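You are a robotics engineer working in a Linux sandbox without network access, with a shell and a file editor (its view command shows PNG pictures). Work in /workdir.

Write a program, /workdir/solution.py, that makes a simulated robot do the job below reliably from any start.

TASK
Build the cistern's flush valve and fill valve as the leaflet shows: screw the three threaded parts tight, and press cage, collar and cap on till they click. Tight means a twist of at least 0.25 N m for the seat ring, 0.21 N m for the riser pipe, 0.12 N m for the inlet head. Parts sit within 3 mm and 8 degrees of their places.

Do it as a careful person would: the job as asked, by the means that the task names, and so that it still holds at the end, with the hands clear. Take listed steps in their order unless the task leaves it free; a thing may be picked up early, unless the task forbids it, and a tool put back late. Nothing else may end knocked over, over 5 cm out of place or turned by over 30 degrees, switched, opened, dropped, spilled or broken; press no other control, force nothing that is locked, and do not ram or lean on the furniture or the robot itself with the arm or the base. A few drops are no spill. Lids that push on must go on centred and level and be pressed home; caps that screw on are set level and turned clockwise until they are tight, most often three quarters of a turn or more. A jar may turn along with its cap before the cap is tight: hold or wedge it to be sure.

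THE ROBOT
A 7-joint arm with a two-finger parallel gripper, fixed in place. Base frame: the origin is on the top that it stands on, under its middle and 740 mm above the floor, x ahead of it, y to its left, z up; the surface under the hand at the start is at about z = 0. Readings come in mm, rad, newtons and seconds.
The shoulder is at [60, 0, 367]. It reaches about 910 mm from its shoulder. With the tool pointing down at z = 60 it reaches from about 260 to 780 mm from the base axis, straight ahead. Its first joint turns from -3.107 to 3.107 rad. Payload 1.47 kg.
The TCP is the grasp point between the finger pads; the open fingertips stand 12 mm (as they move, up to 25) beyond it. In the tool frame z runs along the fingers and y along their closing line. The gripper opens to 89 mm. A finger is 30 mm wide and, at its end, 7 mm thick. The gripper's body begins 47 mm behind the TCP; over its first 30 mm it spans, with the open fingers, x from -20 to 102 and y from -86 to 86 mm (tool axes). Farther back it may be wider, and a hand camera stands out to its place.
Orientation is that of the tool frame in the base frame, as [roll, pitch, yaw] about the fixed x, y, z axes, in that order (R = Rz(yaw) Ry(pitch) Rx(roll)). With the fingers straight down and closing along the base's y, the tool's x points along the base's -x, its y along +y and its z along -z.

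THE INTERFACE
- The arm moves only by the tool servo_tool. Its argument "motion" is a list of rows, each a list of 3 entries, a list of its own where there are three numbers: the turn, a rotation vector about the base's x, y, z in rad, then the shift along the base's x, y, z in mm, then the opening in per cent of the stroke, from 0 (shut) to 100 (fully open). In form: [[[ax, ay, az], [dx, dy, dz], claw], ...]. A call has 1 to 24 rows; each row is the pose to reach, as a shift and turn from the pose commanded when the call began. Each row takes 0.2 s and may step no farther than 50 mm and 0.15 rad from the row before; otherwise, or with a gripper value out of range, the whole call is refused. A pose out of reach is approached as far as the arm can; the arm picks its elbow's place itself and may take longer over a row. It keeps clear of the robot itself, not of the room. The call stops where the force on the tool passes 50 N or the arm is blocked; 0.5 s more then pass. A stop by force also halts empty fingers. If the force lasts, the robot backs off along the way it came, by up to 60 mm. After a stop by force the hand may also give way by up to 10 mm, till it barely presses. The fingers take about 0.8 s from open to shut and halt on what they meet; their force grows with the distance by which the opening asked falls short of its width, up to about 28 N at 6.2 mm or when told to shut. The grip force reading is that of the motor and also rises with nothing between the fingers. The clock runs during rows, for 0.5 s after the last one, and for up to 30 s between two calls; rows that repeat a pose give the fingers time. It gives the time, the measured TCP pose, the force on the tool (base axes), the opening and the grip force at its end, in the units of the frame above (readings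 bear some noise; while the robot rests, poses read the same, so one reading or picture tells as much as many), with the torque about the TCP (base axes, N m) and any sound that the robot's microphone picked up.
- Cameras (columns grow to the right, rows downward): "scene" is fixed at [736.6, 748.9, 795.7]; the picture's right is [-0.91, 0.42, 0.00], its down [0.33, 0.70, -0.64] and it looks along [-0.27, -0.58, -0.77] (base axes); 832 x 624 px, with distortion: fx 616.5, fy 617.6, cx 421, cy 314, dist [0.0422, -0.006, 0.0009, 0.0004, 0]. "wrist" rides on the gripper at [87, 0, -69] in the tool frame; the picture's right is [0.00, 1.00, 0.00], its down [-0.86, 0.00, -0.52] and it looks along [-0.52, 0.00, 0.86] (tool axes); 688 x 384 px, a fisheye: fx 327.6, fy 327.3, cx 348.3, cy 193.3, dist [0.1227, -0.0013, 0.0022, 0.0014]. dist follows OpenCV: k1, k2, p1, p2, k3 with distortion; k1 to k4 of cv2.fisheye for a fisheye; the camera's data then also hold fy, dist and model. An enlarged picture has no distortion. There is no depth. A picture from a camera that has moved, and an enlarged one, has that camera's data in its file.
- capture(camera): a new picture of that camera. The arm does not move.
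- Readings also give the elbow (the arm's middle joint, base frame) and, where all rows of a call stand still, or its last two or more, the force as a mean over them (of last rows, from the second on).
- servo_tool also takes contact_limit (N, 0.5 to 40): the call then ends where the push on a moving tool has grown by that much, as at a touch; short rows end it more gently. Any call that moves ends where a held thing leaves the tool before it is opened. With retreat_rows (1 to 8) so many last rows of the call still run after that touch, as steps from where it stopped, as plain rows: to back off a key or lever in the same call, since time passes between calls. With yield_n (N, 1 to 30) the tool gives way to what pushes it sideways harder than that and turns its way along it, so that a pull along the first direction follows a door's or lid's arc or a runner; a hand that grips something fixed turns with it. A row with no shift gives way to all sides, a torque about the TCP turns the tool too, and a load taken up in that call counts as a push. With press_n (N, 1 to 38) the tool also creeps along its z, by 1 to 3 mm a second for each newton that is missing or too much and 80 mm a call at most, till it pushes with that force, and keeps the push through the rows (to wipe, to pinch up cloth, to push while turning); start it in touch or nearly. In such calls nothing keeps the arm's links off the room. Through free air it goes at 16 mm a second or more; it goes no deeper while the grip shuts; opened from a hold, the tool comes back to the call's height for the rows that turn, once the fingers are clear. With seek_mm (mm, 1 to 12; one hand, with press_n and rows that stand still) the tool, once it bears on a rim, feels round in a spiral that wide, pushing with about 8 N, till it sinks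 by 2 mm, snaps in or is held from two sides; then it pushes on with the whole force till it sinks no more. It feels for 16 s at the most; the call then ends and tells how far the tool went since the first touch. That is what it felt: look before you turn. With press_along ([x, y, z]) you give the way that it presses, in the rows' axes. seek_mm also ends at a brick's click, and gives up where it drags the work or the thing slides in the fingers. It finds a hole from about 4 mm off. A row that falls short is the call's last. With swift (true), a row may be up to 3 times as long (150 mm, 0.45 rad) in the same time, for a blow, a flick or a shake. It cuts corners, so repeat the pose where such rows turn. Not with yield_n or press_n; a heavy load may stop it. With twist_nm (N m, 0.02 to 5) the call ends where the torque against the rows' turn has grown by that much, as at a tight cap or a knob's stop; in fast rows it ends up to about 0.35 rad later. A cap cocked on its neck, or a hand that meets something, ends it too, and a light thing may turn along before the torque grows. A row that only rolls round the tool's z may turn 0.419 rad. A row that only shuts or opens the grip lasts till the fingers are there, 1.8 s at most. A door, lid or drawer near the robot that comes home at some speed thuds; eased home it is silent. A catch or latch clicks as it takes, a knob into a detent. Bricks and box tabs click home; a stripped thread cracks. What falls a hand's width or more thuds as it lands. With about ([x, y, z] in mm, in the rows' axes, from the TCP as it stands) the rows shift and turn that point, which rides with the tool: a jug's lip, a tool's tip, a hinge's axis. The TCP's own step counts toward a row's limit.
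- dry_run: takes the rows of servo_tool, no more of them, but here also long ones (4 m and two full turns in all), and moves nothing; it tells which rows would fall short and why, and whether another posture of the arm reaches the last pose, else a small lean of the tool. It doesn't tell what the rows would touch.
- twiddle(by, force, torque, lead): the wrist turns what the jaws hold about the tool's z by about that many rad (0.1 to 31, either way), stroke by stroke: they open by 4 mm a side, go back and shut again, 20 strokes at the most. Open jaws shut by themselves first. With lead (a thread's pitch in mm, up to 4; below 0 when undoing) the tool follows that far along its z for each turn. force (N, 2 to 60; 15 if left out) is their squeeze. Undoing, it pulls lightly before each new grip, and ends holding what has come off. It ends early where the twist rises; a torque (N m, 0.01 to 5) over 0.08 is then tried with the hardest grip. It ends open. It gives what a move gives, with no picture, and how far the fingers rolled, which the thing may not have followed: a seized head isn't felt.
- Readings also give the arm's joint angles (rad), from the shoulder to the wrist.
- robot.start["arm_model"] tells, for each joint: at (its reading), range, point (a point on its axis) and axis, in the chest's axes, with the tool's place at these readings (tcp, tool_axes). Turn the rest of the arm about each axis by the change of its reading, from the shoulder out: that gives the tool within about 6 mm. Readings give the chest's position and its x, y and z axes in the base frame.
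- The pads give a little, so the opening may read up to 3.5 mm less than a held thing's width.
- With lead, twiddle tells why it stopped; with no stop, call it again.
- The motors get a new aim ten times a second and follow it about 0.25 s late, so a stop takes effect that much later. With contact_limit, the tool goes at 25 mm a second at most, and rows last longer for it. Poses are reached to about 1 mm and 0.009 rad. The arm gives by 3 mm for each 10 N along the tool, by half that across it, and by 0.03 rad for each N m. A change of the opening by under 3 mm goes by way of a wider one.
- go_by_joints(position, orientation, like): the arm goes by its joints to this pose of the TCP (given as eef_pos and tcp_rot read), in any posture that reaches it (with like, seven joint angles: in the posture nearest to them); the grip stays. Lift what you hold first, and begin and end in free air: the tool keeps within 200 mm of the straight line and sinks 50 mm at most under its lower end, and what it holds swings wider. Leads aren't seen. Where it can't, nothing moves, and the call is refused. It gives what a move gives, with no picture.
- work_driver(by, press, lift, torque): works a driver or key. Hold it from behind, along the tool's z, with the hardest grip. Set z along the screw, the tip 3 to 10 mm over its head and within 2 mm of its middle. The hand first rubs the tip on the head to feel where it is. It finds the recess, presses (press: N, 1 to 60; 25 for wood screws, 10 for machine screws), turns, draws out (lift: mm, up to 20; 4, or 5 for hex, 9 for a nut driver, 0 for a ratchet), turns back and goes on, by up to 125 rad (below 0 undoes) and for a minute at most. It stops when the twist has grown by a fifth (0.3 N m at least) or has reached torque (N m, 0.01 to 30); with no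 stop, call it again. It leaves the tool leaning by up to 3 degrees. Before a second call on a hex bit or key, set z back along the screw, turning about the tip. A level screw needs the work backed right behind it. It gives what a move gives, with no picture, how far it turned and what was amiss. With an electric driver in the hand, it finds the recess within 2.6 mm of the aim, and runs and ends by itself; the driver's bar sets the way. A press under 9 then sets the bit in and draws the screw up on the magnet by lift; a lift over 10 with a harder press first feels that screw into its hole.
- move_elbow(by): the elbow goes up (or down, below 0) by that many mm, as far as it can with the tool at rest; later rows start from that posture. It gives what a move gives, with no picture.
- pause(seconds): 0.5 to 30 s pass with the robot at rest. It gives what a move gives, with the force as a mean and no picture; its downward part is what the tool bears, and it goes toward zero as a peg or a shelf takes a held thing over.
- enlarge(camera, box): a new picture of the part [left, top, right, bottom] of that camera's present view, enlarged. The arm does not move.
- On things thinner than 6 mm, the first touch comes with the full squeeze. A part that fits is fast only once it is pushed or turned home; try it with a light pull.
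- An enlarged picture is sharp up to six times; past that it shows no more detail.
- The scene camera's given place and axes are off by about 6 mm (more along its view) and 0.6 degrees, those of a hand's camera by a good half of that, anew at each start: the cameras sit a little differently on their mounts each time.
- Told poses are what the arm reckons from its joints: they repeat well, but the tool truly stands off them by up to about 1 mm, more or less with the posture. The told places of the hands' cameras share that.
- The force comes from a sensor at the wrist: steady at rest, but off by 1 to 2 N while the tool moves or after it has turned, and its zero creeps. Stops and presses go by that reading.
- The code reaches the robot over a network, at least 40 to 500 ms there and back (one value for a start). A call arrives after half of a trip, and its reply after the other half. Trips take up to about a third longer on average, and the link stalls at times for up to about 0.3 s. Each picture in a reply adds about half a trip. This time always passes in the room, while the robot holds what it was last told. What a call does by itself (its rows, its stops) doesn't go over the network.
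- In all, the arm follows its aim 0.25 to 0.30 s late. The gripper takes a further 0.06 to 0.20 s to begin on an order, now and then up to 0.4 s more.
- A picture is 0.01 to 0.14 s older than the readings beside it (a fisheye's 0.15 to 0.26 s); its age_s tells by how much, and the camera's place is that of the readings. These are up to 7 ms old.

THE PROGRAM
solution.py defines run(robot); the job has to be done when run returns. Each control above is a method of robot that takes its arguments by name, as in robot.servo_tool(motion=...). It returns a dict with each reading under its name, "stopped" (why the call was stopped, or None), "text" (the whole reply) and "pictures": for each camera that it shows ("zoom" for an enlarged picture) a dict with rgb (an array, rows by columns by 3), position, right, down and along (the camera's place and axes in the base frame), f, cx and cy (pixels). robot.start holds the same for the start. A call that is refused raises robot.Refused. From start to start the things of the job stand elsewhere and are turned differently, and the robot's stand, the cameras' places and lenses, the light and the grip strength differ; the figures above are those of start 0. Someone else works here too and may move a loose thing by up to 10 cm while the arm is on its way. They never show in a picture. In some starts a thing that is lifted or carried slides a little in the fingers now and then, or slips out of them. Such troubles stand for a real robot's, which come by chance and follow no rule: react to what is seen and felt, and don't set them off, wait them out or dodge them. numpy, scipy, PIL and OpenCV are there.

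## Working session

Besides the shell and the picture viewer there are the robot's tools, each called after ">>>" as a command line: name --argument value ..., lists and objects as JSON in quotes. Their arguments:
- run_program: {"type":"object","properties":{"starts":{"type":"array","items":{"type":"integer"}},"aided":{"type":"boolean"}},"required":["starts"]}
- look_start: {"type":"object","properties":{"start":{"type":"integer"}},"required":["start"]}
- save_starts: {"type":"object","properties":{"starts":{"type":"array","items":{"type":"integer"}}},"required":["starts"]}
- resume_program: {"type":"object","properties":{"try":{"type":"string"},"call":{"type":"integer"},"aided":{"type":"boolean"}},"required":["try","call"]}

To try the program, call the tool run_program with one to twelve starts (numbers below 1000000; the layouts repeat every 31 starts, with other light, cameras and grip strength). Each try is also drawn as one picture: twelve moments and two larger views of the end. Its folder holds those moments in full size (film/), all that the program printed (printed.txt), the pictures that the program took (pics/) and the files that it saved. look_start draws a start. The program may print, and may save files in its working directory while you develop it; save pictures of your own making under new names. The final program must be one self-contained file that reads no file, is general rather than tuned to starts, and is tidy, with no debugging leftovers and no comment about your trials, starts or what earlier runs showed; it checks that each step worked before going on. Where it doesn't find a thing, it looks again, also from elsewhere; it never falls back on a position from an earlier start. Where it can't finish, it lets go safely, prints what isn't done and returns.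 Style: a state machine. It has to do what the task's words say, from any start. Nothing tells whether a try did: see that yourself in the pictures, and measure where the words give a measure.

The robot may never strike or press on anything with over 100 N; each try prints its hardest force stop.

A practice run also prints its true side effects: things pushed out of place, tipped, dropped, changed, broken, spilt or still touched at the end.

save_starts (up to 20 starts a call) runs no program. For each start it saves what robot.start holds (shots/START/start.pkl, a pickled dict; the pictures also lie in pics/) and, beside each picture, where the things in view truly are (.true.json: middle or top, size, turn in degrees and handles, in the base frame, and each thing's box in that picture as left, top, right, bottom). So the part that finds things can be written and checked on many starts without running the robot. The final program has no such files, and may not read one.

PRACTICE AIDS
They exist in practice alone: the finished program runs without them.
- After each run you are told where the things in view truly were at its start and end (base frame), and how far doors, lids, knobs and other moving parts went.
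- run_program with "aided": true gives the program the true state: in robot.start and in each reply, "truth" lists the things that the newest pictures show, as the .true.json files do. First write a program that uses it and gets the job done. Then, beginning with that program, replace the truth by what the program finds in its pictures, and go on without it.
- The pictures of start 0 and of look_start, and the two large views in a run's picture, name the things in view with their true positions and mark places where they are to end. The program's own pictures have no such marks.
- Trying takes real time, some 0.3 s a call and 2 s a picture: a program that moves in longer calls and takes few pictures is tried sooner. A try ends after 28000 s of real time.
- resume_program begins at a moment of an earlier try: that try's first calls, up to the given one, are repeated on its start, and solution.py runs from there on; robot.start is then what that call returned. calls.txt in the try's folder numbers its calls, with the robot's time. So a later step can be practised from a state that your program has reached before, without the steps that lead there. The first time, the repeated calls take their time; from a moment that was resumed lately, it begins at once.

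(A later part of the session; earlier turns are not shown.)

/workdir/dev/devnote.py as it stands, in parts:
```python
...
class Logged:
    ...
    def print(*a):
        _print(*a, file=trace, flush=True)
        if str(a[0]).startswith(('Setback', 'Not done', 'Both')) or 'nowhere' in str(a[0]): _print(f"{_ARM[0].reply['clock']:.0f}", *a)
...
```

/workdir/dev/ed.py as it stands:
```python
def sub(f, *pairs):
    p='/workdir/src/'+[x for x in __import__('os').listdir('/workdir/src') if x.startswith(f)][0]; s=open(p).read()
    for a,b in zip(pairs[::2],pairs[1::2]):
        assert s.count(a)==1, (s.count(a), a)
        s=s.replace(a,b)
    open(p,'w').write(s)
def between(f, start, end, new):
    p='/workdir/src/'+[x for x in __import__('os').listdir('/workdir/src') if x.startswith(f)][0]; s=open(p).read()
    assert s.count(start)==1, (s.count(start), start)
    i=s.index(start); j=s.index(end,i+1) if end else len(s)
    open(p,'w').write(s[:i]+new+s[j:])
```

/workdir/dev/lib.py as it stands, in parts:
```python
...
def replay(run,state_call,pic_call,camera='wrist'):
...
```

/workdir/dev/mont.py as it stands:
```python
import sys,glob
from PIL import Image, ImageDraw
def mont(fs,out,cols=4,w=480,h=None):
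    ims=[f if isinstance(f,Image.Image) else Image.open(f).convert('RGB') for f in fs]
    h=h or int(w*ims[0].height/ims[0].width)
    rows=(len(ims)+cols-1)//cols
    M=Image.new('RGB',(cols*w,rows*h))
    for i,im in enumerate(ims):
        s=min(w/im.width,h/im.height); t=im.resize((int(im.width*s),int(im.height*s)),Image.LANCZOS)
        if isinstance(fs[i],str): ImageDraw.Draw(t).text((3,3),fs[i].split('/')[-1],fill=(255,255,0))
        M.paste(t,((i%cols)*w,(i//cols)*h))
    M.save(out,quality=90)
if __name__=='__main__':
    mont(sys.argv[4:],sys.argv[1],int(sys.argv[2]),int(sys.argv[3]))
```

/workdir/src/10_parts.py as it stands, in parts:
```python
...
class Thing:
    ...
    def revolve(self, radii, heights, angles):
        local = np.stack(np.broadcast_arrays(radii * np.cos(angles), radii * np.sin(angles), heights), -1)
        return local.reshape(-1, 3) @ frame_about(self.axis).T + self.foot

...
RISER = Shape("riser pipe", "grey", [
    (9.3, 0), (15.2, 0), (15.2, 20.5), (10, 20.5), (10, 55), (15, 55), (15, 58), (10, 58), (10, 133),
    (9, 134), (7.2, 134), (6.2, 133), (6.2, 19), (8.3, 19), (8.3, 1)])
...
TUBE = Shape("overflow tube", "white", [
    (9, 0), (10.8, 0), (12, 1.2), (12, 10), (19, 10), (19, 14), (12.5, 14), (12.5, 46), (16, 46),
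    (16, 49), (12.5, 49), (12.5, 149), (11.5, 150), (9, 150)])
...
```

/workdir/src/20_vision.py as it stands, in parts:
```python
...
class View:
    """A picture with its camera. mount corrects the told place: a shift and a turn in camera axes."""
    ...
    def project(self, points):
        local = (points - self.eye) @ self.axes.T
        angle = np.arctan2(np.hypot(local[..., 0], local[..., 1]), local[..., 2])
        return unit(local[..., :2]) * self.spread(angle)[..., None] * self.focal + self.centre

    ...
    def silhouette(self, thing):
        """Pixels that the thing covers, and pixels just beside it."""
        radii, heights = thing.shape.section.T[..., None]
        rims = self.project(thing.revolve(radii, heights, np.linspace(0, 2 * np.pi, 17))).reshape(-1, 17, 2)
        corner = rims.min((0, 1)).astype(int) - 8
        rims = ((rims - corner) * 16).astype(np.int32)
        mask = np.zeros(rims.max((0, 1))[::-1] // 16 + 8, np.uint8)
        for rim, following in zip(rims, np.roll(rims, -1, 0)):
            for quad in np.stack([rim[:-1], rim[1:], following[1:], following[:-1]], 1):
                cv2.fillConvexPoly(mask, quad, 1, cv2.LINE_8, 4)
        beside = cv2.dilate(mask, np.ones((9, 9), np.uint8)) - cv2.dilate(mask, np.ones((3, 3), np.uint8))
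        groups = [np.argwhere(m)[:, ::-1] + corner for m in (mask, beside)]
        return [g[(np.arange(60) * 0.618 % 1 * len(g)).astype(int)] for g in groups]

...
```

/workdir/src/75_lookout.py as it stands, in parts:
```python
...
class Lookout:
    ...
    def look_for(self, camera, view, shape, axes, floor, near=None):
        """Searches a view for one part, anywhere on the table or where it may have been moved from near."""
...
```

```bash
cd /workdir/dev; grep "=====" ../runs/026_start82/trace.txt | tail -1; cat > t10.py <<'E'
from lib import *
import resource
old=View.silhouette; big=[0]
def sil(self,thing):
    radii, heights = thing.shape.section.T[..., None]
    rims = self.project(thing.revolve(radii, heights, np.linspace(0, 2 * np.pi, 17))).reshape(-1, 2)
    a=np.prod(np.ptp(rims,axis=0)); big[0]=max(big[0],a)
    if a>3e7 and len(sys.argv)<2: return [np.zeros((60,2))]*2
    return old(self,thing)
View.silhouette=sil
for run,sc,pc,sh in (('026_start82',int(os.popen("grep ===== ../runs/026_start82/trace.txt | tail -1").read().split('call')[1].split()[0]),146,TUBE),('026_start68',85,94,RISER)):
    J,v=replay(run,sc,pc); J.lookout.identify=lambda *a:None; k=J.bench.loose[sh]; big[0]=0; t0=time.time()
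    J.lookout.look_for('wrist',v,sh,[k.axis],k.lowest,k.middle); print(run,'largest mask MB',big[0]/1e6,time.time()-t0,resource.getrusage(0).ru_maxrss/1e3)
E
python3 t10.py
```

```text
 174.9 ===== PICK outlet gasket outlet gasket call 137 real 381 cpu 40
026_start82 largest mask MB 36.65481199970765 0.8756721019744873 305.316
026_start68 largest mask MB 515.0562986721144 0.09957098960876465 305.316
```

```bash
cd /workdir/dev; python3 - <<'E'
from ed import *
sub('20', '''        corner = rims.min((0, 1)).astype(int) - 8
''', '''        rims = np.clip(rims, -100, self.extent + 100)
        corner = rims.min((0, 1)).astype(int) - 8
''')
E
python3 t10.py x; cd ..; for s in 89 77 84; do echo == $s; awk '/The overflow collar is in place/{f=1} f' runs/026_start$s/trace.txt | grep -v "refresh\|DECIDE\| grip " | cut -c1-260; done
```

```text
026_start82 largest mask MB 36.65481199970765 0.174971342086792 138.9
026_start68 largest mask MB 515.0562986721144 0.10313057899475098 157.86
== 89
The overflow collar is in place.
 840.6 ===== PICK head cap head cap call 565 real 1465 cpu 131
 847.3 identify wrist head cap 0.79 ((head cap, 0.86)) [174.31 -175 10.5] [0.000 0.000 1.000]  <n095>
 852.1 gripped 40.50 41 28.20 (0.00, 0.00, 0.10) [0.290 0.003 -0.484] 
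 853.5 ===== MOUNT head cap head cap call 576 real 1477 cpu 131
 858.9 in hand [1.47 -0.4 15.98] [0.006 -0.000 -1.000] moved [1.5 -0.4 -0.82] 0.83  <n096>
 858.9 guide [0.393 0.099 0.893] [0.004 -0.000 1.000] 0.86  <n097>
 866.2 lowered [-0.12 0.31 1.62] -0.50 True (0.00, -0.40, 1.00) {'snap': 2, 'pop': 0} 
 868.6 ===== CHECK head cap head cap call 586 real 1497 cpu 132
 869.7 mounted [0.54 0.42 1.62] [0.004 -0.001 1.000] 0.93 0.93  <n098>
The head cap is in place.
 869.7 ===== FINISH () head cap call 588 real 1500 cpu 132
Both valves are built.
== 77
The overflow collar is in place.
 762.6 ===== PICK head cap head cap call 527 real 1356 cpu 120
 771.7 identify wrist head cap 0.60 ((head cap, 0.85)) [119.61 -386.35 10.5] [0.000 0.000 1.000]  <n090>
 776.9 gripped 40.90 41 27.70 (-0.10, -0.20, 0.00) [0.193 -0.049 0.216] 
 778.3 ===== MOUNT head cap head cap call 538 real 1370 cpu 121
 785.2 in hand [-0.89 0.28 16.54] [0.011 0.001 -1.000] moved [-0.781 0.280 -0.955] 0.83  <n091>
 785.2 guide [0.54 0.35 1.2] [0.005 0.000 1.000] 0.81  <n092>
 791.5 lowered [0.24 0.06 8.45] -0.50 True (-1.00, 0.10, -0.40) {'snap': 2, 'pop': 0} 
 793.9 lowered [0.74 -0.14 8.65] -0.50 True (-0.40, 0.20, 0.70) {'snap': 2, 'pop': 0} 
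 796.4 lowered [0.68 0.15 8.55] -0.50 True (-0.30, 0.00, 0.60) {'snap': 2, 'pop': 0} 
 799.0 lowered [0.4 0.24 7.76] -0.50 True (-0.70, 0.10, -0.10) {'snap': 2, 'pop': 0} 
Setback: the head cap did not go on.
 800.2 ===== RECOVER head cap head cap call 554 real 1404 cpu 121
 803.6 ===== MOUNT head cap head cap call 556 real 1408 cpu 121
 807.5 in hand [-0.61 0.39 16.83] [0.024 0.000 -1.000] moved [0.287 0.111 0.286] 0.86  <n093>
 807.5 guide [0.510 0.203 0.806] [0.004 -0.000 1.000] 0.83  <n094>
 815.1 lowered [0.07 -0.06 2.16] -0.50 True (-0.10, -0.10, 0.30) {'snap': 2, 'pop': 0} 
 817.7 ===== CHECK head cap head cap call 566 real 1428 cpu 122
 818.8 mounted [0.44 -0.03 1.77] [0.004 -0.005 1.000] 0.95 0.91  <n095>
 818.8 ===== PRESS head cap head cap call 568 real 1430 cpu 122
 825.0 pressed head cap 18 [0.447 -0.452 0.236] eef_pos: [402.8, 5.9, 232.2] | ft_force: [0.0, -0.1, 0.9] | wrist_torque: [-0.03, 0.02, 0.0] | opening: 13.9 | grasp_force: 0.1 | heard: snap | stopped in row 21: the force on the tool changed by as much as was a
 826.2 ===== CHECK head cap head cap call 571 real 1438 cpu 122
 827.3 mounted [0.025 0.020 0.861] [0.004 -0.005 1.000] 0.89 0.91  <n096>
The head cap is in place.
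 827.3 ===== FINISH () head cap call 573 real 1440 cpu 123
Both valves are built.
== 84
The overflow collar is in place.
 978.6 ===== PICK head cap head cap call 621 real 1549 cpu 125
 989.2 identify wrist head cap 0.86 ((head cap, 0.92)) [34.96 -219.46 10.5] [0.000 0.000 1.000]  <n101>
 995.6 gripped 40.90 41 24.70 (-0.10, -0.10, 0.30) [0.636 0.262 0.316] 
 997.2 ===== MOUNT head cap head cap call 633 real 1563 cpu 125
1006.0 in hand [-0.38 -0.87 17.04] [0.007 -0.003 -1.000] moved [-0.697 -0.870 -0.563] 0.84  <n102>
1006.0 guide [0.37 0.15 1.03] [0.003 0.003 1.000] 0.82  <n103>
1012.9 lowered [0.57 -0.03 7.97] -0.50 True (-0.10, 0.10, -0.30) {'snap': 3, 'pop': 1} 
1017.8 lowered [0.63 -0.39 7.06] -0.50 True (0.00, 0.10, -0.20) {'snap': 3, 'pop': 1} 
1020.1 lowered [1.13 -0.29 7.16] -0.50 True (-0.30, 0.20, 0.40) {'snap': 3, 'pop': 1} 
1022.9 lowered [1.9 -0.2 7.26] -0.50 True (-0.30, -0.10, 0.50) {'snap': 3, 'pop': 1} 
Setback: the head cap did not go on.
1024.3 ===== RECOVER head cap head cap call 649 real 1603 cpu 126
1028.2 ===== MOUNT head cap head cap call 651 real 1607 cpu 126
1032.4 in hand [-0.03 0.07 17.29] [0.103 0.006 -0.995] moved [0.357 0.944 0.250] 0.93  <n104>
1032.4 guide [0.583 -0.269 0.963] [-0.000 -0.003 1.000] 0.87  <n105>
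1040.8 lowered [0.16 -0.12 7.51] -0.50 True (-0.40, 0.60, -0.10) {'snap': 3, 'pop': 1} 
1043.4 lowered [0.63 0.32 7.6] -0.50 True (-0.20, 0.20, 0.30) {'snap': 3, 'pop': 1} 
1046.1 lowered [0.59 0.33 7.4] -0.50 True (-0.50, 0.00, 0.70) {'snap': 3, 'pop': 1} 
1049.6 lowered [0.26 0.41 1.7] -0.50 True (-0.70, -0.40, 0.60) {'snap': 3, 'pop': 1} 
1052.9 ===== CHECK head cap head cap call 667 real 1641 cpu 128
1054.1 mounted [0.81 0.28 1.65] [0.005 -0.000 1.000] 0.99 0.91  <n106>
1054.1 ===== PRESS head cap head cap call 669 real 1643 cpu 128
1060.8 pressed head cap 18 [0.736 0.487 0.336] eef_pos: [332.0, 8.1, 232.3] | ft_force: [-0.6, 0.4, 1.1] | wrist_torque: [-0.02, -0.02, 0.0] | opening: 13.6 | grasp_force: 0.1 | heard: snap | stopped in row 20: the force on the tool changed by as much as was a
1062.1 ===== CHECK head cap head cap call 672 real 1650 cpu 128
1063.3 mounted [0.512 0.078 0.357] [0.004 -0.002 1.000] 0.97 0.93  <n107>
The head cap is in place.
1063.3 ===== FINISH () head cap call 674 real 1652 cpu 129
Both valves are built.
```

```bash
cd /workdir; grep -n "heard\|-> [a-z]*$" runs/026_start89/log.txt | grep -v -- "-> $" | sed 's/| joint angles.*| joints allow[^|]*//' | cut -c1-420; echo; sed -n '583,587p' runs/026_start89/log.txt | sed 's/| joint angles.*| joints allow[^|]*//' | cut -c1-520; echo; grep  "heard" runs/023_start33/log.txt | sed 's/| joint angles.*| joints allow[^|]*//' | cut -c1-420
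```

```text
509:509 servo_tool {'contact_limit': 4, 'rows': 3, 'last': '([-0.000 -0.000 0.000], [0 0 -2.4], 49.55)'} -> clock: 763.8 | eef_pos: [518.9, 123.4, 172.0] | tcp_rot: [3.141, 0.0, 0.263] | ft_force: [0.0, -0.1, 0.7] | wrist_torque: [-0.01, 0.02, 0.01] | opening: 43.9 | grasp_force: 0.9 | heard: snap | stopped in row 3: the force on the tool changed by as much as was asked; the commanded pose now lies on the row's line,
562:562 servo_tool {'contact_limit': 4, 'rows': 14, 'last': '([-0.000 -0.000 0.000], [0.1 0.02 -19.06], 29.28)'} -> clock: 838.3 | eef_pos: [519.3, 123.7, 245.3] | tcp_rot: [-3.141, 0.002, 0.263] | ft_force: [0.6, 0.5, 0.9] | wrist_torque: [-0.08, 0.12, 0.0] | opening: 26.5 | grasp_force: 0.2 | heard: snap | stopped in row 14: the force on the tool changed by as much as was asked; the commanded pose now lies on the r
585:585 servo_tool {'rows': 1, 'last': '([0.000 0.000 0.000], [0.000 0.000 0.000], 59.68)'} -> clock: 867.2 | eef_pos: [436.1, 43.1, 214.0] | tcp_rot: [3.14, -0.004, -0.412] | ft_force: [0.2, 0.1, 0.0] | mean force: [0.3, -0.15, 0.3] | wrist_torque: [-0.03, 0.03, 0.01] | opening: 53.7 | grasp_force: 0.0 | heard: snap

583 servo_tool {'rows': 2, 'last': '([0.000 -0.000 0.000], [-0.02 0.06 -7.95], 0.00)'} -> clock: 861.8 | eef_pos: [436.5, 42.7, 233.0] | tcp_rot: [3.14, -0.004, -0.412] | ft_force: [-0.5, 0.3, -0.8] | wrist_torque: [-0.05, -0.08, 0.0] | opening: 40.5 | grasp_force: 28.1 
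584 servo_tool {'contact_limit': 3.5, 'rows': 18, 'last': '([0.000 -0.000 0.000], [-0.06 0.01 -21.42], 0.00)'} -> clock: 866.2 | eef_pos: [436.1, 43.1, 214.1] | tcp_rot: [3.14, -0.004, -0.412] | ft_force: [0.0, -0.4, 1.0] | wrist_torque: [0.05, 0.04, 0.0] | opening: 40.5 | grasp_force: 27.9 | stopped in row 18: the force on the tool changed by as much as was asked; the commanded pose now lies on the row's line, as far along as the tool got
585 servo_tool {'rows': 1, 'last': '([0.000 0.000 0.000], [0.000 0.000 0.000], 59.68)'} -> clock: 867.2 | eef_pos: [436.1, 43.1, 214.0] | tcp_rot: [3.14, -0.004, -0.412] | ft_force: [0.2, 0.1, 0.0] | mean force: [0.3, -0.15, 0.3] | wrist_torque: [-0.03, 0.03, 0.01] | opening: 53.7 | grasp_force: 0.0 | heard: snap
586 servo_tool {'rows': 4, 'last': '([0.000 0.000 0.000], [0 0 43.02], 59.68)'} -> clock: 868.6 | eef_pos: [436.3, 43.4, 257.1] | tcp_rot: [3.142, -0.007, -0.412] | ft_force: [0.4, 0.2, -0.1] | wrist_torque: [-0.03, 0.06, 0.0] | opening: 53.7 | grasp_force: 0.0 
587 pause {'seconds': 0.5} -> clock: 869.7 | eef_pos: [436.3, 43.3, 256.8] | tcp_rot: [3.142, -0.005, -0.412] | ft_force: [0.3, 0.0, -0.4] | mean force: [0.48, 0.02, -0.07] | wrist_torque: [0.0, 0.04, 0.01] | opening: 53.7 | grasp_force: 0.1 | joint angles: [-0.192, -0.223, 0.304, 2.484, 0.084, 0.869, 0.463] | elbow: [47.1, 18.1, 664.0]

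467 servo_tool {'contact_limit': 4, 'rows': 4, 'last': '([-0.000 0.000 0.000], [0 0 -2.99], 49.55)'} -> clock: 711.8 | eef_pos: [520.9, 124.3, 172.9] | tcp_rot: [3.14, -0.004, 0.264] | ft_force: [-0.5, 0.2, 0.8] | wrist_torque: [-0.03, 0.0, 0.0] | opening: 44.0 | grasp_force: 0.3 | heard: snap | stopped in row 4: the force on the tool changed by as much as was asked; the commanded pose now lies on the row's line, as 
512 servo_tool {'contact_limit': 3.5, 'rows': 14, 'last': '([-0.000 -0.000 0.000], [-0.03 0.34 -15.5], 0.00)'} -> clock: 772.5 | eef_pos: [521.1, 123.6, 229.6] | tcp_rot: [-3.138, -0.004, 0.264] | ft_force: [-0.1, 0.2, 2.0] | wrist_torque: [-0.02, -0.03, -0.01] | opening: 39.6 | grasp_force: 28.0 | heard: snap
543 servo_tool {'contact_limit': 18, 'rows': 21, 'last': '([-0.000 -0.000 0.000], [0.02 -0.03 -24.85], 15.77)'} -> clock: 815.4 | eef_pos: [439.1, 43.3, 233.5] | tcp_rot: [-3.141, 0.002, 0.112] | ft_force: [-0.3, 0.2, 1.1] | wrist_torque: [-0.03, 0.03, 0.0] | opening: 14.0 | grasp_force: 0.0 | heard: snap | stopped in row 20: the force on the tool changed by as much as was asked; the commanded pose now lies on the ro
```

```bash
cd /workdir; for d in runs/026_start{75,86,90,69,70,80,84,77,89,79}; do echo == $d; awk '/The inlet head is in place/{f=1} f' $d/trace.txt | grep "lowered\|pressed\|mounted\|is in place" | sed -e "s/eef_pos.*opening/op/; s/| stopped.*//; s/{'snap': //; s/'pop': //; s/| grasp_force[^|]*//; s/ <n[0-9]*>//" | awk '/in place/{print " => " $3 $4; next} /lowered/{sub(/^ *[0-9.]* lowered/,"L"); sub(/\(.*\)/,""); printf "%s", $0; next} /mounted/{printf "M %s%s%s ", $3" ",$4" ",$5; next} {sub(/^ *[0-9.]* pressed/,"P"); printf "%s ", $0}' | cut -c1-420; done
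```

```text
== runs/026_start75
 => headis
L [0.33 -0.71 1.52] 1.00 False  0, 0} M [0.02 0.28 1.21] P guide cage 4 [0.174 0.516 0.758] op: 43.7 | heard: snap  M [0.171 0.435 0.112]  => cageis
L [0.47 -0.25 7.18] 3.00 True  1, 0} L [0.21 -0.27 3.39] 3.00 False  1, 0} M [0.582 -0.466 0.206]  => isin
L [0.49 0.01 7.71] -0.50 True  1, 0} L [0.120 0.366 0.408] -0.50 False  1, 0} M [-0.180 0.252 0.656] P overflow collar 4 [0.074 0.216 0.346] op: 26.0 | heard: snap  M [-0.300 0.325 -0.429]  => collaris
L [-0.19 0.09 1.15] -0.50 True  2, 0} M [0.01 0.12 1.37] P head cap 18 [0.658 0.043 0.436] op: 14.1 | heard: snap  M [-0.232 0.145 0.049]  => capis
== runs/026_start86
 => headis
L [0.06 -0.43 2.7] 2.50 True  0, 0} M [0.44 0.62 2.04] P guide cage 4 [-0.046 -0.031 0.558] op: 44.1 | heard: snap  M [0.51 0.12 1.11]  => cageis
L [0.15 0.24 3.67] 3.50 False  1, 0} M [0.347 -0.413 0.872]  => isin
L [-0.415 -0.066 0.480] -0.50 True  2, 0} M [0.643 -0.278 0.455]  => collaris
L [0.19 -0.06 2.55] -0.50 True  2, 0} M [0.37 0.03 2.33] P head cap 18 [0.231 -0.416 0.536] op: 13.5 | heard: snap  M [0.09 -0.23 1.14]  => capis
== runs/026_start90
 => headis
L [0.46 -1.43 3.42] 2.00 True  0, 0} M [-0.45 -0.44 1.58] P guide cage 4 [0.33 0.01 1.76] op: 43.6 | heard: snap  M [0.009 -0.633 0.620]  => cageis
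L [0.21 -0.19 6.99] 2.50 True  1, 0} L [0.23 -0.3 3.59] 2.50 True  1, 0} M [-0.330 0.408 0.219]  => isin
L [0.57 -0.22 8.2] -0.50 True  1, 0} L [0.254 -0.597 -0.100] -0.50 False  2, 0} M [0.559 0.303 -0.027]  => collaris
L [-0.1 -0.27 8.17] -0.50 True  2, 0} L [0.33 0.08 1.67] -0.50 True  2, 0} M [-0.44 -0.02 1.72] P head cap 18 [-0.17 -0.33 1.44] op: 14.0 | heard: snap  M [-0.314 0.328 0.542]  => capis
== runs/026_start69
 => headis
L [-0.4 0.34 1.81] 1.50 False  0, 0} M [0.42 0.47 1.13] P guide cage 4 [0.406 0.130 0.458] op: 44.4  M [0.606 0.462 -0.215]  => cageis
L [0.2 0.38 7.2] 2.50 True  1, 0} L [0.29 -0.12 6.73] 2.50 True  1, 0} L [-0.79 -0.15 3.17] 2.50 False  1, 0} M [-0.401 -0.183 0.400]  => isin
L [0.314 0.336 0.536] -0.50 False  1, 0} M [-0.156 0.016 0.613] P overflow collar 4 [0.106 0.330 0.346] op: 26.1 | heard: snap  M [-0.315 -0.274 -0.341]  => collaris
L [-0.15 0.06 1.35] -0.50 True  2, 0} M [-0.15 -0.23 1.28] P head cap 18 [0.385 0.530 0.636] op: 13.5 | heard: snap  M [-0.360 -0.300 -0.005]  => capis
== runs/026_start70
 => headis
L [0.87 -0.73 2.53] 2.00 False  0, 0} M [0.27 0.18 2.18] P guide cage 4 [0.453 0.102 0.858] op: 44.4  M [0.322 -0.074 0.625]  => cageis
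L [-0.01 0.01 3.55] 3.00 False  1, 0} M [0.022 -0.224 0.517]  => isin
L [0.333 0.186 0.659] -0.50 False  2, 0} M [-0.256 0.518 0.388]  => collaris
L [0.19 0.15 7.8] -0.50 True  2, 0} L [0.42 -0.16 2.4] -0.50 True  2, 0} M [0.38 -0.23 2.03] P head cap 18 [-0.093 0.704 0.636] op: 13.7 | heard: snap  M [-0.014 -0.233 0.788]  => capis
== runs/026_start80
 => headis
L [0.1 0.21 1.92] 1.50 False  0, 0} M [-0.21 0.41 1.61] P guide cage 4 [-0.109 0.549 0.058] op: 43.9 | heard: snap  M [0.203 0.254 0.243]  => cageis
L [-0.09 0.46 7.26] 4.00 True  1, 0} L [-0.34 0.7 3.96] 4.00 False  1, 0} M [-0.01 1.04 0.75]  => isin
L [0.31 0.24 8.31] -0.50 True  1, 0} L [0.052 -0.129 0.006] -0.50 False  2, 0} M [-0.472 0.248 0.146]  => collaris
L [-0.48 -0.57 1.7] -0.50 True  2, 0} M [-0.22 -0.35 1.84] P head cap 18 [0.463 0.230 -0.164] op: 13.9 | heard: snap  M [-0.136 -0.046 0.749]  => capis
== runs/026_start84
 => headis
L [-0.5 1.14 9.39] -0.50 True  0, 0} L [-1.65 1.22 -0.3] -0.50 False  1, 0} M [0.300 0.162 0.530]  => cageis
L [0.16 0.05 3.43] 3.00 False  1, 0} M [0.191 -0.052 0.610]  => isin
L [0.4 0.08 8.26] -0.50 True  1, 0} L [0.71 0.45 1.06] -0.50 False  1, 1} M [-0.24 -0.68 1.09] P overflow collar 4 [0.915 0.109 0.246] op: 26.1 | heard: snap  P guide cage 4 [0.985 -0.100 0.383] op: 44.1  M [-0.137 -0.700 0.367] P overflow collar 8 [0.915 0.109 0.046] op: 26.1  P guide cage 8 [0.785 0.400 0.283] op: 44.1 | heard: snap  M [-0.104 -0.460 0.377]  => collaris
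L [0.57 -0.03 7.97] -0.50 True  3, 1} L [0.63 -0.39 7.06] -0.50 True  3, 1} L [1.13 -0.29 7.16] -0.50 True  3, 1} L [1.9 -0.2 7.26] -0.50 True  3, 1} L [0.16 -0.12 7.51] -0.50 True  3, 1} L [0.63 0.32 7.6] -0.50 True  3, 1} L [0.59 0.33 7.4] -0.50 True  3, 1} L [0.26 0.41 1.7] -0.50 True  3, 1} M [0.81 0.28 1.65] P head cap 18 [0.736 0.487 0.336] op: 13.6 | heard: snap  M [0.512 0.078 0.357]  => capis
== runs/026_start77
 => headis
L [0.16 0.92 2.38] 1.50 False  0, 0} M [0.29 -0.06 1.55] P guide cage 4 [0.672 -0.222 0.158] op: 44.0 | heard: snap  M [0.708 -0.304 0.791]  => cageis
L [0.68 -0.1 3.73] 3.50 False  1, 0} M [0.763 -0.076 0.715]  => isin
L [-0.478 0.386 0.310] -0.50 False  2, 0} M [0.948 -0.153 -0.057]  => collaris
L [0.24 0.06 8.45] -0.50 True  2, 0} L [0.74 -0.14 8.65] -0.50 True  2, 0} L [0.68 0.15 8.55] -0.50 True  2, 0} L [0.4 0.24 7.76] -0.50 True  2, 0} L [0.07 -0.06 2.16] -0.50 True  2, 0} M [0.44 -0.03 1.77] P head cap 18 [0.447 -0.452 0.236] op: 13.9 | heard: snap  M [0.025 0.020 0.861]  => capis
== runs/026_start89
 => headis
L [0.4 -0.11 1.81] 1.00 False  0, 0} M [0.3 0.35 1.74] P guide cage 4 [-0.014 -0.232 -0.442] op: 43.9 | heard: snap  M [0.082 0.611 0.703]  => cageis
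L [0.48 -0.3 7.31] 4.50 True  1, 0} L [0.13 -0 4.71] 4.50 False  1, 0} M [1 0.25 0.43]  => isin
L [0.028 0.118 0.803] -0.50 False  1, 0} M [0.14 0.29 1.06] P overflow collar 4 [0.386 0.068 -0.554] op: 26.5 | heard: snap  M [-0.217 0.136 0.325]  => collaris
L [-0.12 0.31 1.62] -0.50 True  2, 0} M [0.54 0.42 1.62]  => capis
== runs/026_start79
 => headis
L [-0.05 -0.12 2.07] 1.00 False  0, 0} M [0.04 0.31 1.79] P guide cage 4 [-0.411 0.095 0.158] op: 44.0 | heard: snap  M [0.417 0.712 0.449]  => cageis
L [0.06 -0.57 3.22] 3.50 False  1, 0} M [0.068 -0.071 0.483]  => isin
L [-0.16 0.39 8.09] -0.50 True  1, 0} L [-0.991 0.037 0.687] -0.50 False  1, 0} M [-0.031 -0.229 -0.151]  => collaris
L [-0.34 0.18 8.24] -0.50 True  2, 0} L [-0.11 -0.07 1.54] -0.50 True  2, 0} M [-0.19 0.38 1.8] P head cap 18 [0.279 -0.266 0.236] op: 14.1 | heard: snap  M [-0.161 -0.075 0.444]  => capis
```

```bash
cd /workdir; grep -h "'contact_limit': 5," runs/026_start*/log.txt | sed 's/.*eef_pos/eef/; s/| tcp_rot[^|]*//; s/| wrist_torque.*| joints allow[^|]*//; s/: the force on the tool.*//' | cut -c1-200; echo; for d in runs/026_start{75,86,90,69,70,80,84,77,89,79}; do echo -n "$d: "; grep "lowered\|is in place" $d/trace.txt | awk '/lowered/{n++} /in place/{printf "%d ", n; n=0}'; echo; done
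```

```text
eef: [369.6, 113.8, 74.3] | ft_force: [-1.0, -0.6, -0.3] 
eef: [374.8, 117.9, 225.2] | ft_force: [-0.2, 0.2, 0.2] | stopped in row 4
eef: [374.9, 117.7, 223.8] | ft_force: [-0.3, 0.4, -0.3] | stopped in row 3
eef: [520.9, 194.3, 71.8] | ft_force: [-0.4, 0.4, -0.3] 
eef: [439.0, 113.2, 219.3] | ft_force: [-0.6, 0.2, -0.1] 
eef: [448.8, 124.3, 197.5] | ft_force: [0.3, 0.0, 0.0] 
eef: [369.1, 42.5, 222.5] | ft_force: [-0.4, 0.6, -1.0] 
eef: [448.8, 124.6, 237.0] | ft_force: [-0.1, 0.0, -0.1] 
eef: [404.2, 6.8, 76.7] | ft_force: [0.3, 0.1, -0.1] | stopped in row 2
eef: [404.6, 7.1, 73.7] | ft_force: [-0.6, 0.1, -0.3] | stopped in row 2
eef: [403.3, 6.5, 173.1] | ft_force: [0.1, 0.0, -0.3] 
eef: [404.7, 6.8, 222.1] | ft_force: [-0.4, -0.2, 1.1] | stopped in row 3
eef: [404.6, 6.8, 221.7] | ft_force: [-0.4, -0.1, 0.7] | stopped in row 2
eef: [404.7, 7.1, 221.5] | ft_force: [-0.3, -0.1, 0.5] | stopped in row 3
eef: [280.8, 456.0, 197.4] | ft_force: [-0.1, -0.1, -0.3] 
eef: [279.4, 456.5, 236.1] | ft_force: [0.1, -0.1, -0.1] 
eef: [279.9, 340.3, 219.1] | ft_force: [-0.2, -1.9, -0.2] 
eef: [360.0, 280.8, 222.7] | ft_force: [0.0, -0.2, -0.2] 
eef: [244.5, 279.5, 236.6] | ft_force: [-0.1, -0.1, 0.1] 
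eef: [331.8, 5.5, 212.0] | ft_force: [-0.1, 0.1, -0.1] 
eef: [413.8, 87.3, 174.1] | ft_force: [0.2, 1.1, 0.4] 
eef: [415.3, 87.5, 237.8] | ft_force: [-0.2, 0.2, -0.1] | heard: pop | stopped in row 3
eef: [332.7, 6.5, 221.0] | ft_force: [0.2, 0.1, 0.1] 
eef: [332.9, 6.5, 220.6] | ft_force: [-0.2, 0.4, 0.5] | stopped in row 2
eef: [333.6, 6.6, 220.7] | ft_force: [-2.2, 0.9, 1.9] | stopped in row 2
eef: [332.1, 9.3, 221.6] | ft_force: [0.0, -0.2, -0.1] | stopped in row 3
eef: [332.1, 9.3, 221.3] | ft_force: [-0.4, 0.0, 1.0] | stopped in row 2
eef: [332.2, 9.4, 221.1] | ft_force: [-0.4, -0.1, 0.9] | stopped in row 3
eef: [368.4, 43.7, 199.9] | ft_force: [-0.1, -0.1, -0.3] 
eef: [438.2, 42.0, 198.5] | ft_force: [-0.7, -0.2, -0.4] 
eef: [438.2, 42.3, 221.7] | ft_force: [-0.2, 0.1, 0.0] 
eef: [240.6, -281.8, 223.3] | ft_force: [0.0, 0.1, 0.2] 
eef: [356.6, -279.1, 236.1] | ft_force: [0.1, 0.3, -0.4] 
eef: [241.1, -281.3, 219.1] | ft_force: [-0.2, 0.7, -0.3] 

runs/026_start75: 1 1 1 1 1 1 2 1 1 1 1 2 2 1 
runs/026_start86: 1 1 1 1 1 1 1 1 1 2 1 1 1 1 
runs/026_start90: 1 1 1 1 1 1 1 1 1 1 1 2 2 2 
runs/026_start69: 1 2 1 1 1 1 1 1 1 1 1 3 1 1 
runs/026_start70: 1 1 2 1 1 1 1 1 1 1 1 1 1 2 
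runs/026_start80: 1 1 1 1 1 1 1 1 1 1 1 2 2 1 
runs/026_start84: 1 1 1 1 1 1 1 2 1 1 2 1 2 8 
runs/026_start77: 1 3 1 2 1 1 1 1 1 1 1 1 1 5 
runs/026_start89: 1 1 1 1 1 1 1 1 1 2 1 2 1 1 
runs/026_start79: 1 1 1 1 1 1 2 1 1 1 1 1 2 2 
```

```bash
cd /workdir; for d in runs/026_start{75,86,90,69,70,80,84,77,89,79}; do echo -n "$d: "; grep "tighten\|snug\|is in place" $d/trace.txt | sed 's/.*tighten \([A-Za-z]*\).*wrist_torque: \[[^,]*, [^,]*, \([^]]*\)\].*grasp_force: \([0-9.]*\).*/T \1 \2/; s/.*snug (.*, \(.*\))/s \1/' | awk '/^T/{printf " | %s %s:", $2,$3} /^s/{printf " %s",$2}'; echo; done; awk '$1+0>=100 && $1+0<=175' runs/026_start84/trace.txt | grep -v "DECIDE" | cut -c1-170 | head -60
```

```text
runs/026_start75:  | outlet gasket: | inlet washer: | True -0.42: 0.47 | seat ring: | True -0.2: 0.25 0.26 0.22 0.18 0.18 0.21 | riser pipe: | flush seal: | fill float: | overflow tube: | inlet filter: | flush float: | True -0.17: 0.21 0.21 0.63 | inlet head: | guide cage: | diaphragm is: | overflow collar: | head cap:
runs/026_start86:  | outlet gasket: | inlet washer: | True -0.29: 0.78 | seat ring: | True -0.15: 0.25 0.28 0.22 0.20 0.16 0.18 | riser pipe: | flush seal: | fill float: | overflow tube: | inlet filter: | flush float: | True -0.18: 0.21 0.20 0.21 0.49 | inlet head: | guide cage: | diaphragm is: | overflow collar: | head cap:
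runs/026_start90:  | outlet gasket: | inlet washer: | True -0.59: 0.59 | seat ring: | True -0.14: 0.25 0.25 0.30 0.25 0.26 0.24 | riser pipe: | flush seal: | fill float: | overflow tube: | inlet filter: | flush float: | True -0.16: 0.18 0.22 0.20 0.48 | inlet head: | guide cage: | diaphragm is: | overflow collar: | head cap:
runs/026_start69:  | outlet gasket: | inlet washer: | True -0.32: 0.50 | seat ring: | True -0.17: 0.28 0.27 0.23 0.24 0.25 0.21 | riser pipe: | flush seal: | fill float: | overflow tube: | inlet filter: | flush float: | True -0.19: 0.19 0.19 0.18 0.35 0.29 0.21 | inlet head: | guide cage: | diaphragm is: | overflow collar: | head cap:
runs/026_start70:  | outlet gasket: | inlet washer: | True -0.36: 0.71 | seat ring: | True -0.15: 0.25 0.27 0.30 0.23 0.20 0.20 | riser pipe: | flush seal: | fill float: | overflow tube: | inlet filter: | flush float: | True -0.06: 0.18 0.20 0.21 0.64 | inlet head: | guide cage: | diaphragm is: | overflow collar: | head cap:
runs/026_start80:  | outlet gasket: | inlet washer: | True -0.26: 0.37 | seat ring: | True -0.17: 0.24 0.32 0.29 0.30 0.24 0.17 | riser pipe: | flush seal: | fill float: | overflow tube: | inlet filter: | flush float: | True -0.16: 0.21 0.20 0.58 | inlet head: | guide cage: | diaphragm is: | overflow collar: | head cap:
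runs/026_start84:  | outlet gasket: | inlet washer: | True -0.15: 0.35 0.48 | seat ring: | True -0.15: 0.24 0.20 0.00 0.14 0.15 0.23 | riser pipe: | flush seal: | fill float: | overflow tube: | inlet filter: | flush float: | True -0.16: 0.16 0.19 0.21 0.24 0.45 | inlet head: | guide cage: | diaphragm is: | overflow collar: | head cap:
runs/026_start77:  | outlet gasket: | inlet washer: | True -0.59: 0.39 | seat ring: | True -0.09: 0.22 0.23 0.27 0.23 0.21 0.25 | riser pipe: | flush seal: | fill float: | overflow tube: | inlet filter: | flush float: | True -0.15: 0.16 0.16 0.17 0.20 0.65 | inlet head: | guide cage: | diaphragm is: | overflow collar: | head cap:
runs/026_start89:  | outlet gasket: | inlet washer: | True -0.04: 0.82 | seat ring: | True -0.04: 0.25 0.30 0.27 0.24 0.24 0.25 | riser pipe: | flush seal: | fill float: | overflow tube: | inlet filter: | flush float: | True -0.07: 0.17 0.19 0.22 0.61 | inlet head: | guide cage: | diaphragm is: | overflow collar: | head cap:
runs/026_start79:  | outlet gasket: | inlet washer: | True -0.21: 0.43 | seat ring: | True -0.12: 0.22 0.20 0.18 0.20 0.18 0.15 | riser pipe: | flush seal: | fill float: | overflow tube: | inlet filter: | flush float: | True -0.15: 0.20 0.20 0.19 0.32 0.27 0.23 | inlet head: | guide cage: | diaphragm is: | overflow collar: | head cap:
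 101.8 ===== PICK outlet gasket head cap call 69 real 256 cpu 36
 101.8 grip ([242.57 -1.69 37.07 0.12 -0.08 0.65], -0.65, -0.43, True, 33.67, 57.00, 39.25) 
 114.6 refresh riser pipe (0.44, [-1.86 -5.89 -0]) 
 114.6 refresh overflow tube (0.46, [1.99 1.67 0]) 
 114.6 refresh head cap (0.66, [4.18 -10.18 0]) 
 114.6 grip ([252.22 -1.67 37.07 0.1 -0.06 0.65], -0.65, -0.43, True, 31.44, 57.00, 31.20) 
 119.2 refresh riser pipe (0.41, [-11.22 -14.36 0]) 
 119.2 refresh overflow tube (0.15, [-12.48 -12.57 0]) 
 119.2 refresh head cap (0.46, [2.3 -17.6 0]) 
 119.2 askew 0.33 [37.58 -243.38 22.51] [-0.506 -0.823 0.258] 0.00 
 119.2 identify wrist head cap 0.54 ((flush float, 0.19), (head cap, 0.28)) [37.85 -249.5 22.86] [0.021 0.687 0.726]  <n030>
 119.2 ===== RECOVER outlet gasket head cap call 81 real 305 cpu 44
 129.7 ===== SEARCH outlet gasket head cap call 83 real 313 cpu 44
 134.1 identify wrist head cap 0.93 ((flush float, 0.24), (head cap, 0.86)) [34.73 -219.37 10.5] [0.000 0.000 1.000]  <n031>
 134.1 ===== PICK outlet gasket outlet gasket call 88 real 324 cpu 45
 134.1 grip ([750.52 0.62 26.36 0 0 -0.35], 0.35, -10.30, False, 20.45, 73, 39.30) 
 146.6 refresh outlet gasket (0.83, [-0.020 -0.014 0.000]) 
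 146.6 refresh seat ring (0.68, [-0.533 0.718 0.000]) 
 146.6 refresh guide cage None 
 146.6 grip ([750.49 0.62 26.36 0 0 -0.35], 0.35, -10.30, False, 19.58, 73, 31.30) 
 150.3 refresh outlet gasket (0.81, [0.007 0.023 0.000]) 
 150.3 refresh seat ring (0.72, [0.495 -0.724 0.000]) 
 150.3 refresh guide cage None 
 150.3 identify wrist outlet gasket 0.88 ((outlet gasket, 0.88)) [666.62 436.43 4] [0.000 0.000 1.000]  <n032>
 150.3 grip ([750.1 0.62 26.36 0 -0 -0.35], 0.35, -10.30, False, 20.29, 73, 31.30) 
 156.3 gripped 0.00 57 20.00 (-1.00, 0.60, 2.90) [-0.59 0.94 1.64] 
 159.8 ===== RECOVER outlet gasket outlet gasket call 105 real 354 cpu 46
 163.8 ===== PICK outlet gasket seat ring call 107 real 359 cpu 47
 163.8 grip ([757.14 0.49 27.08 0 -0 -0.35], 0.35, -7.03, False, 23.45, 71.60, 39.30) 
 167.7 refresh seat ring (0.61, [-0.443 0.836 0.000]) 
 167.7 refresh guide cage None 
 167.7 refresh outlet gasket (0.04, [9.6 -9.18 0]) 
 167.7 identify wrist outlet gasket 0.86 ((outlet gasket, 0.91)) [725.27 427.83 4] [0.000 0.000 1.000]  <n033>
 167.7 grip ([757.15 0.5 27.08 0 -0 -0.35], 0.35, -7.03, False, 4.07, 71.60, 51.09) 
 172.5 refresh seat ring (0.65, [-0.002 0.002 0.000]) 
 172.5 refresh guide cage None 
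 172.5 refresh outlet gasket (0.84, [-0.369 0.689 0.000]) 
 172.5 identify wrist seat ring 0.56 ((seat ring, 0.79)) [723.95 357.75 14] [0.000 0.000 1.000]  <n034>
 172.5 grip ([756.91 0.49 27.08 0 0 -0.35], 0.35, -7.03, False, 4.35, 71.60, 50.25) 
```

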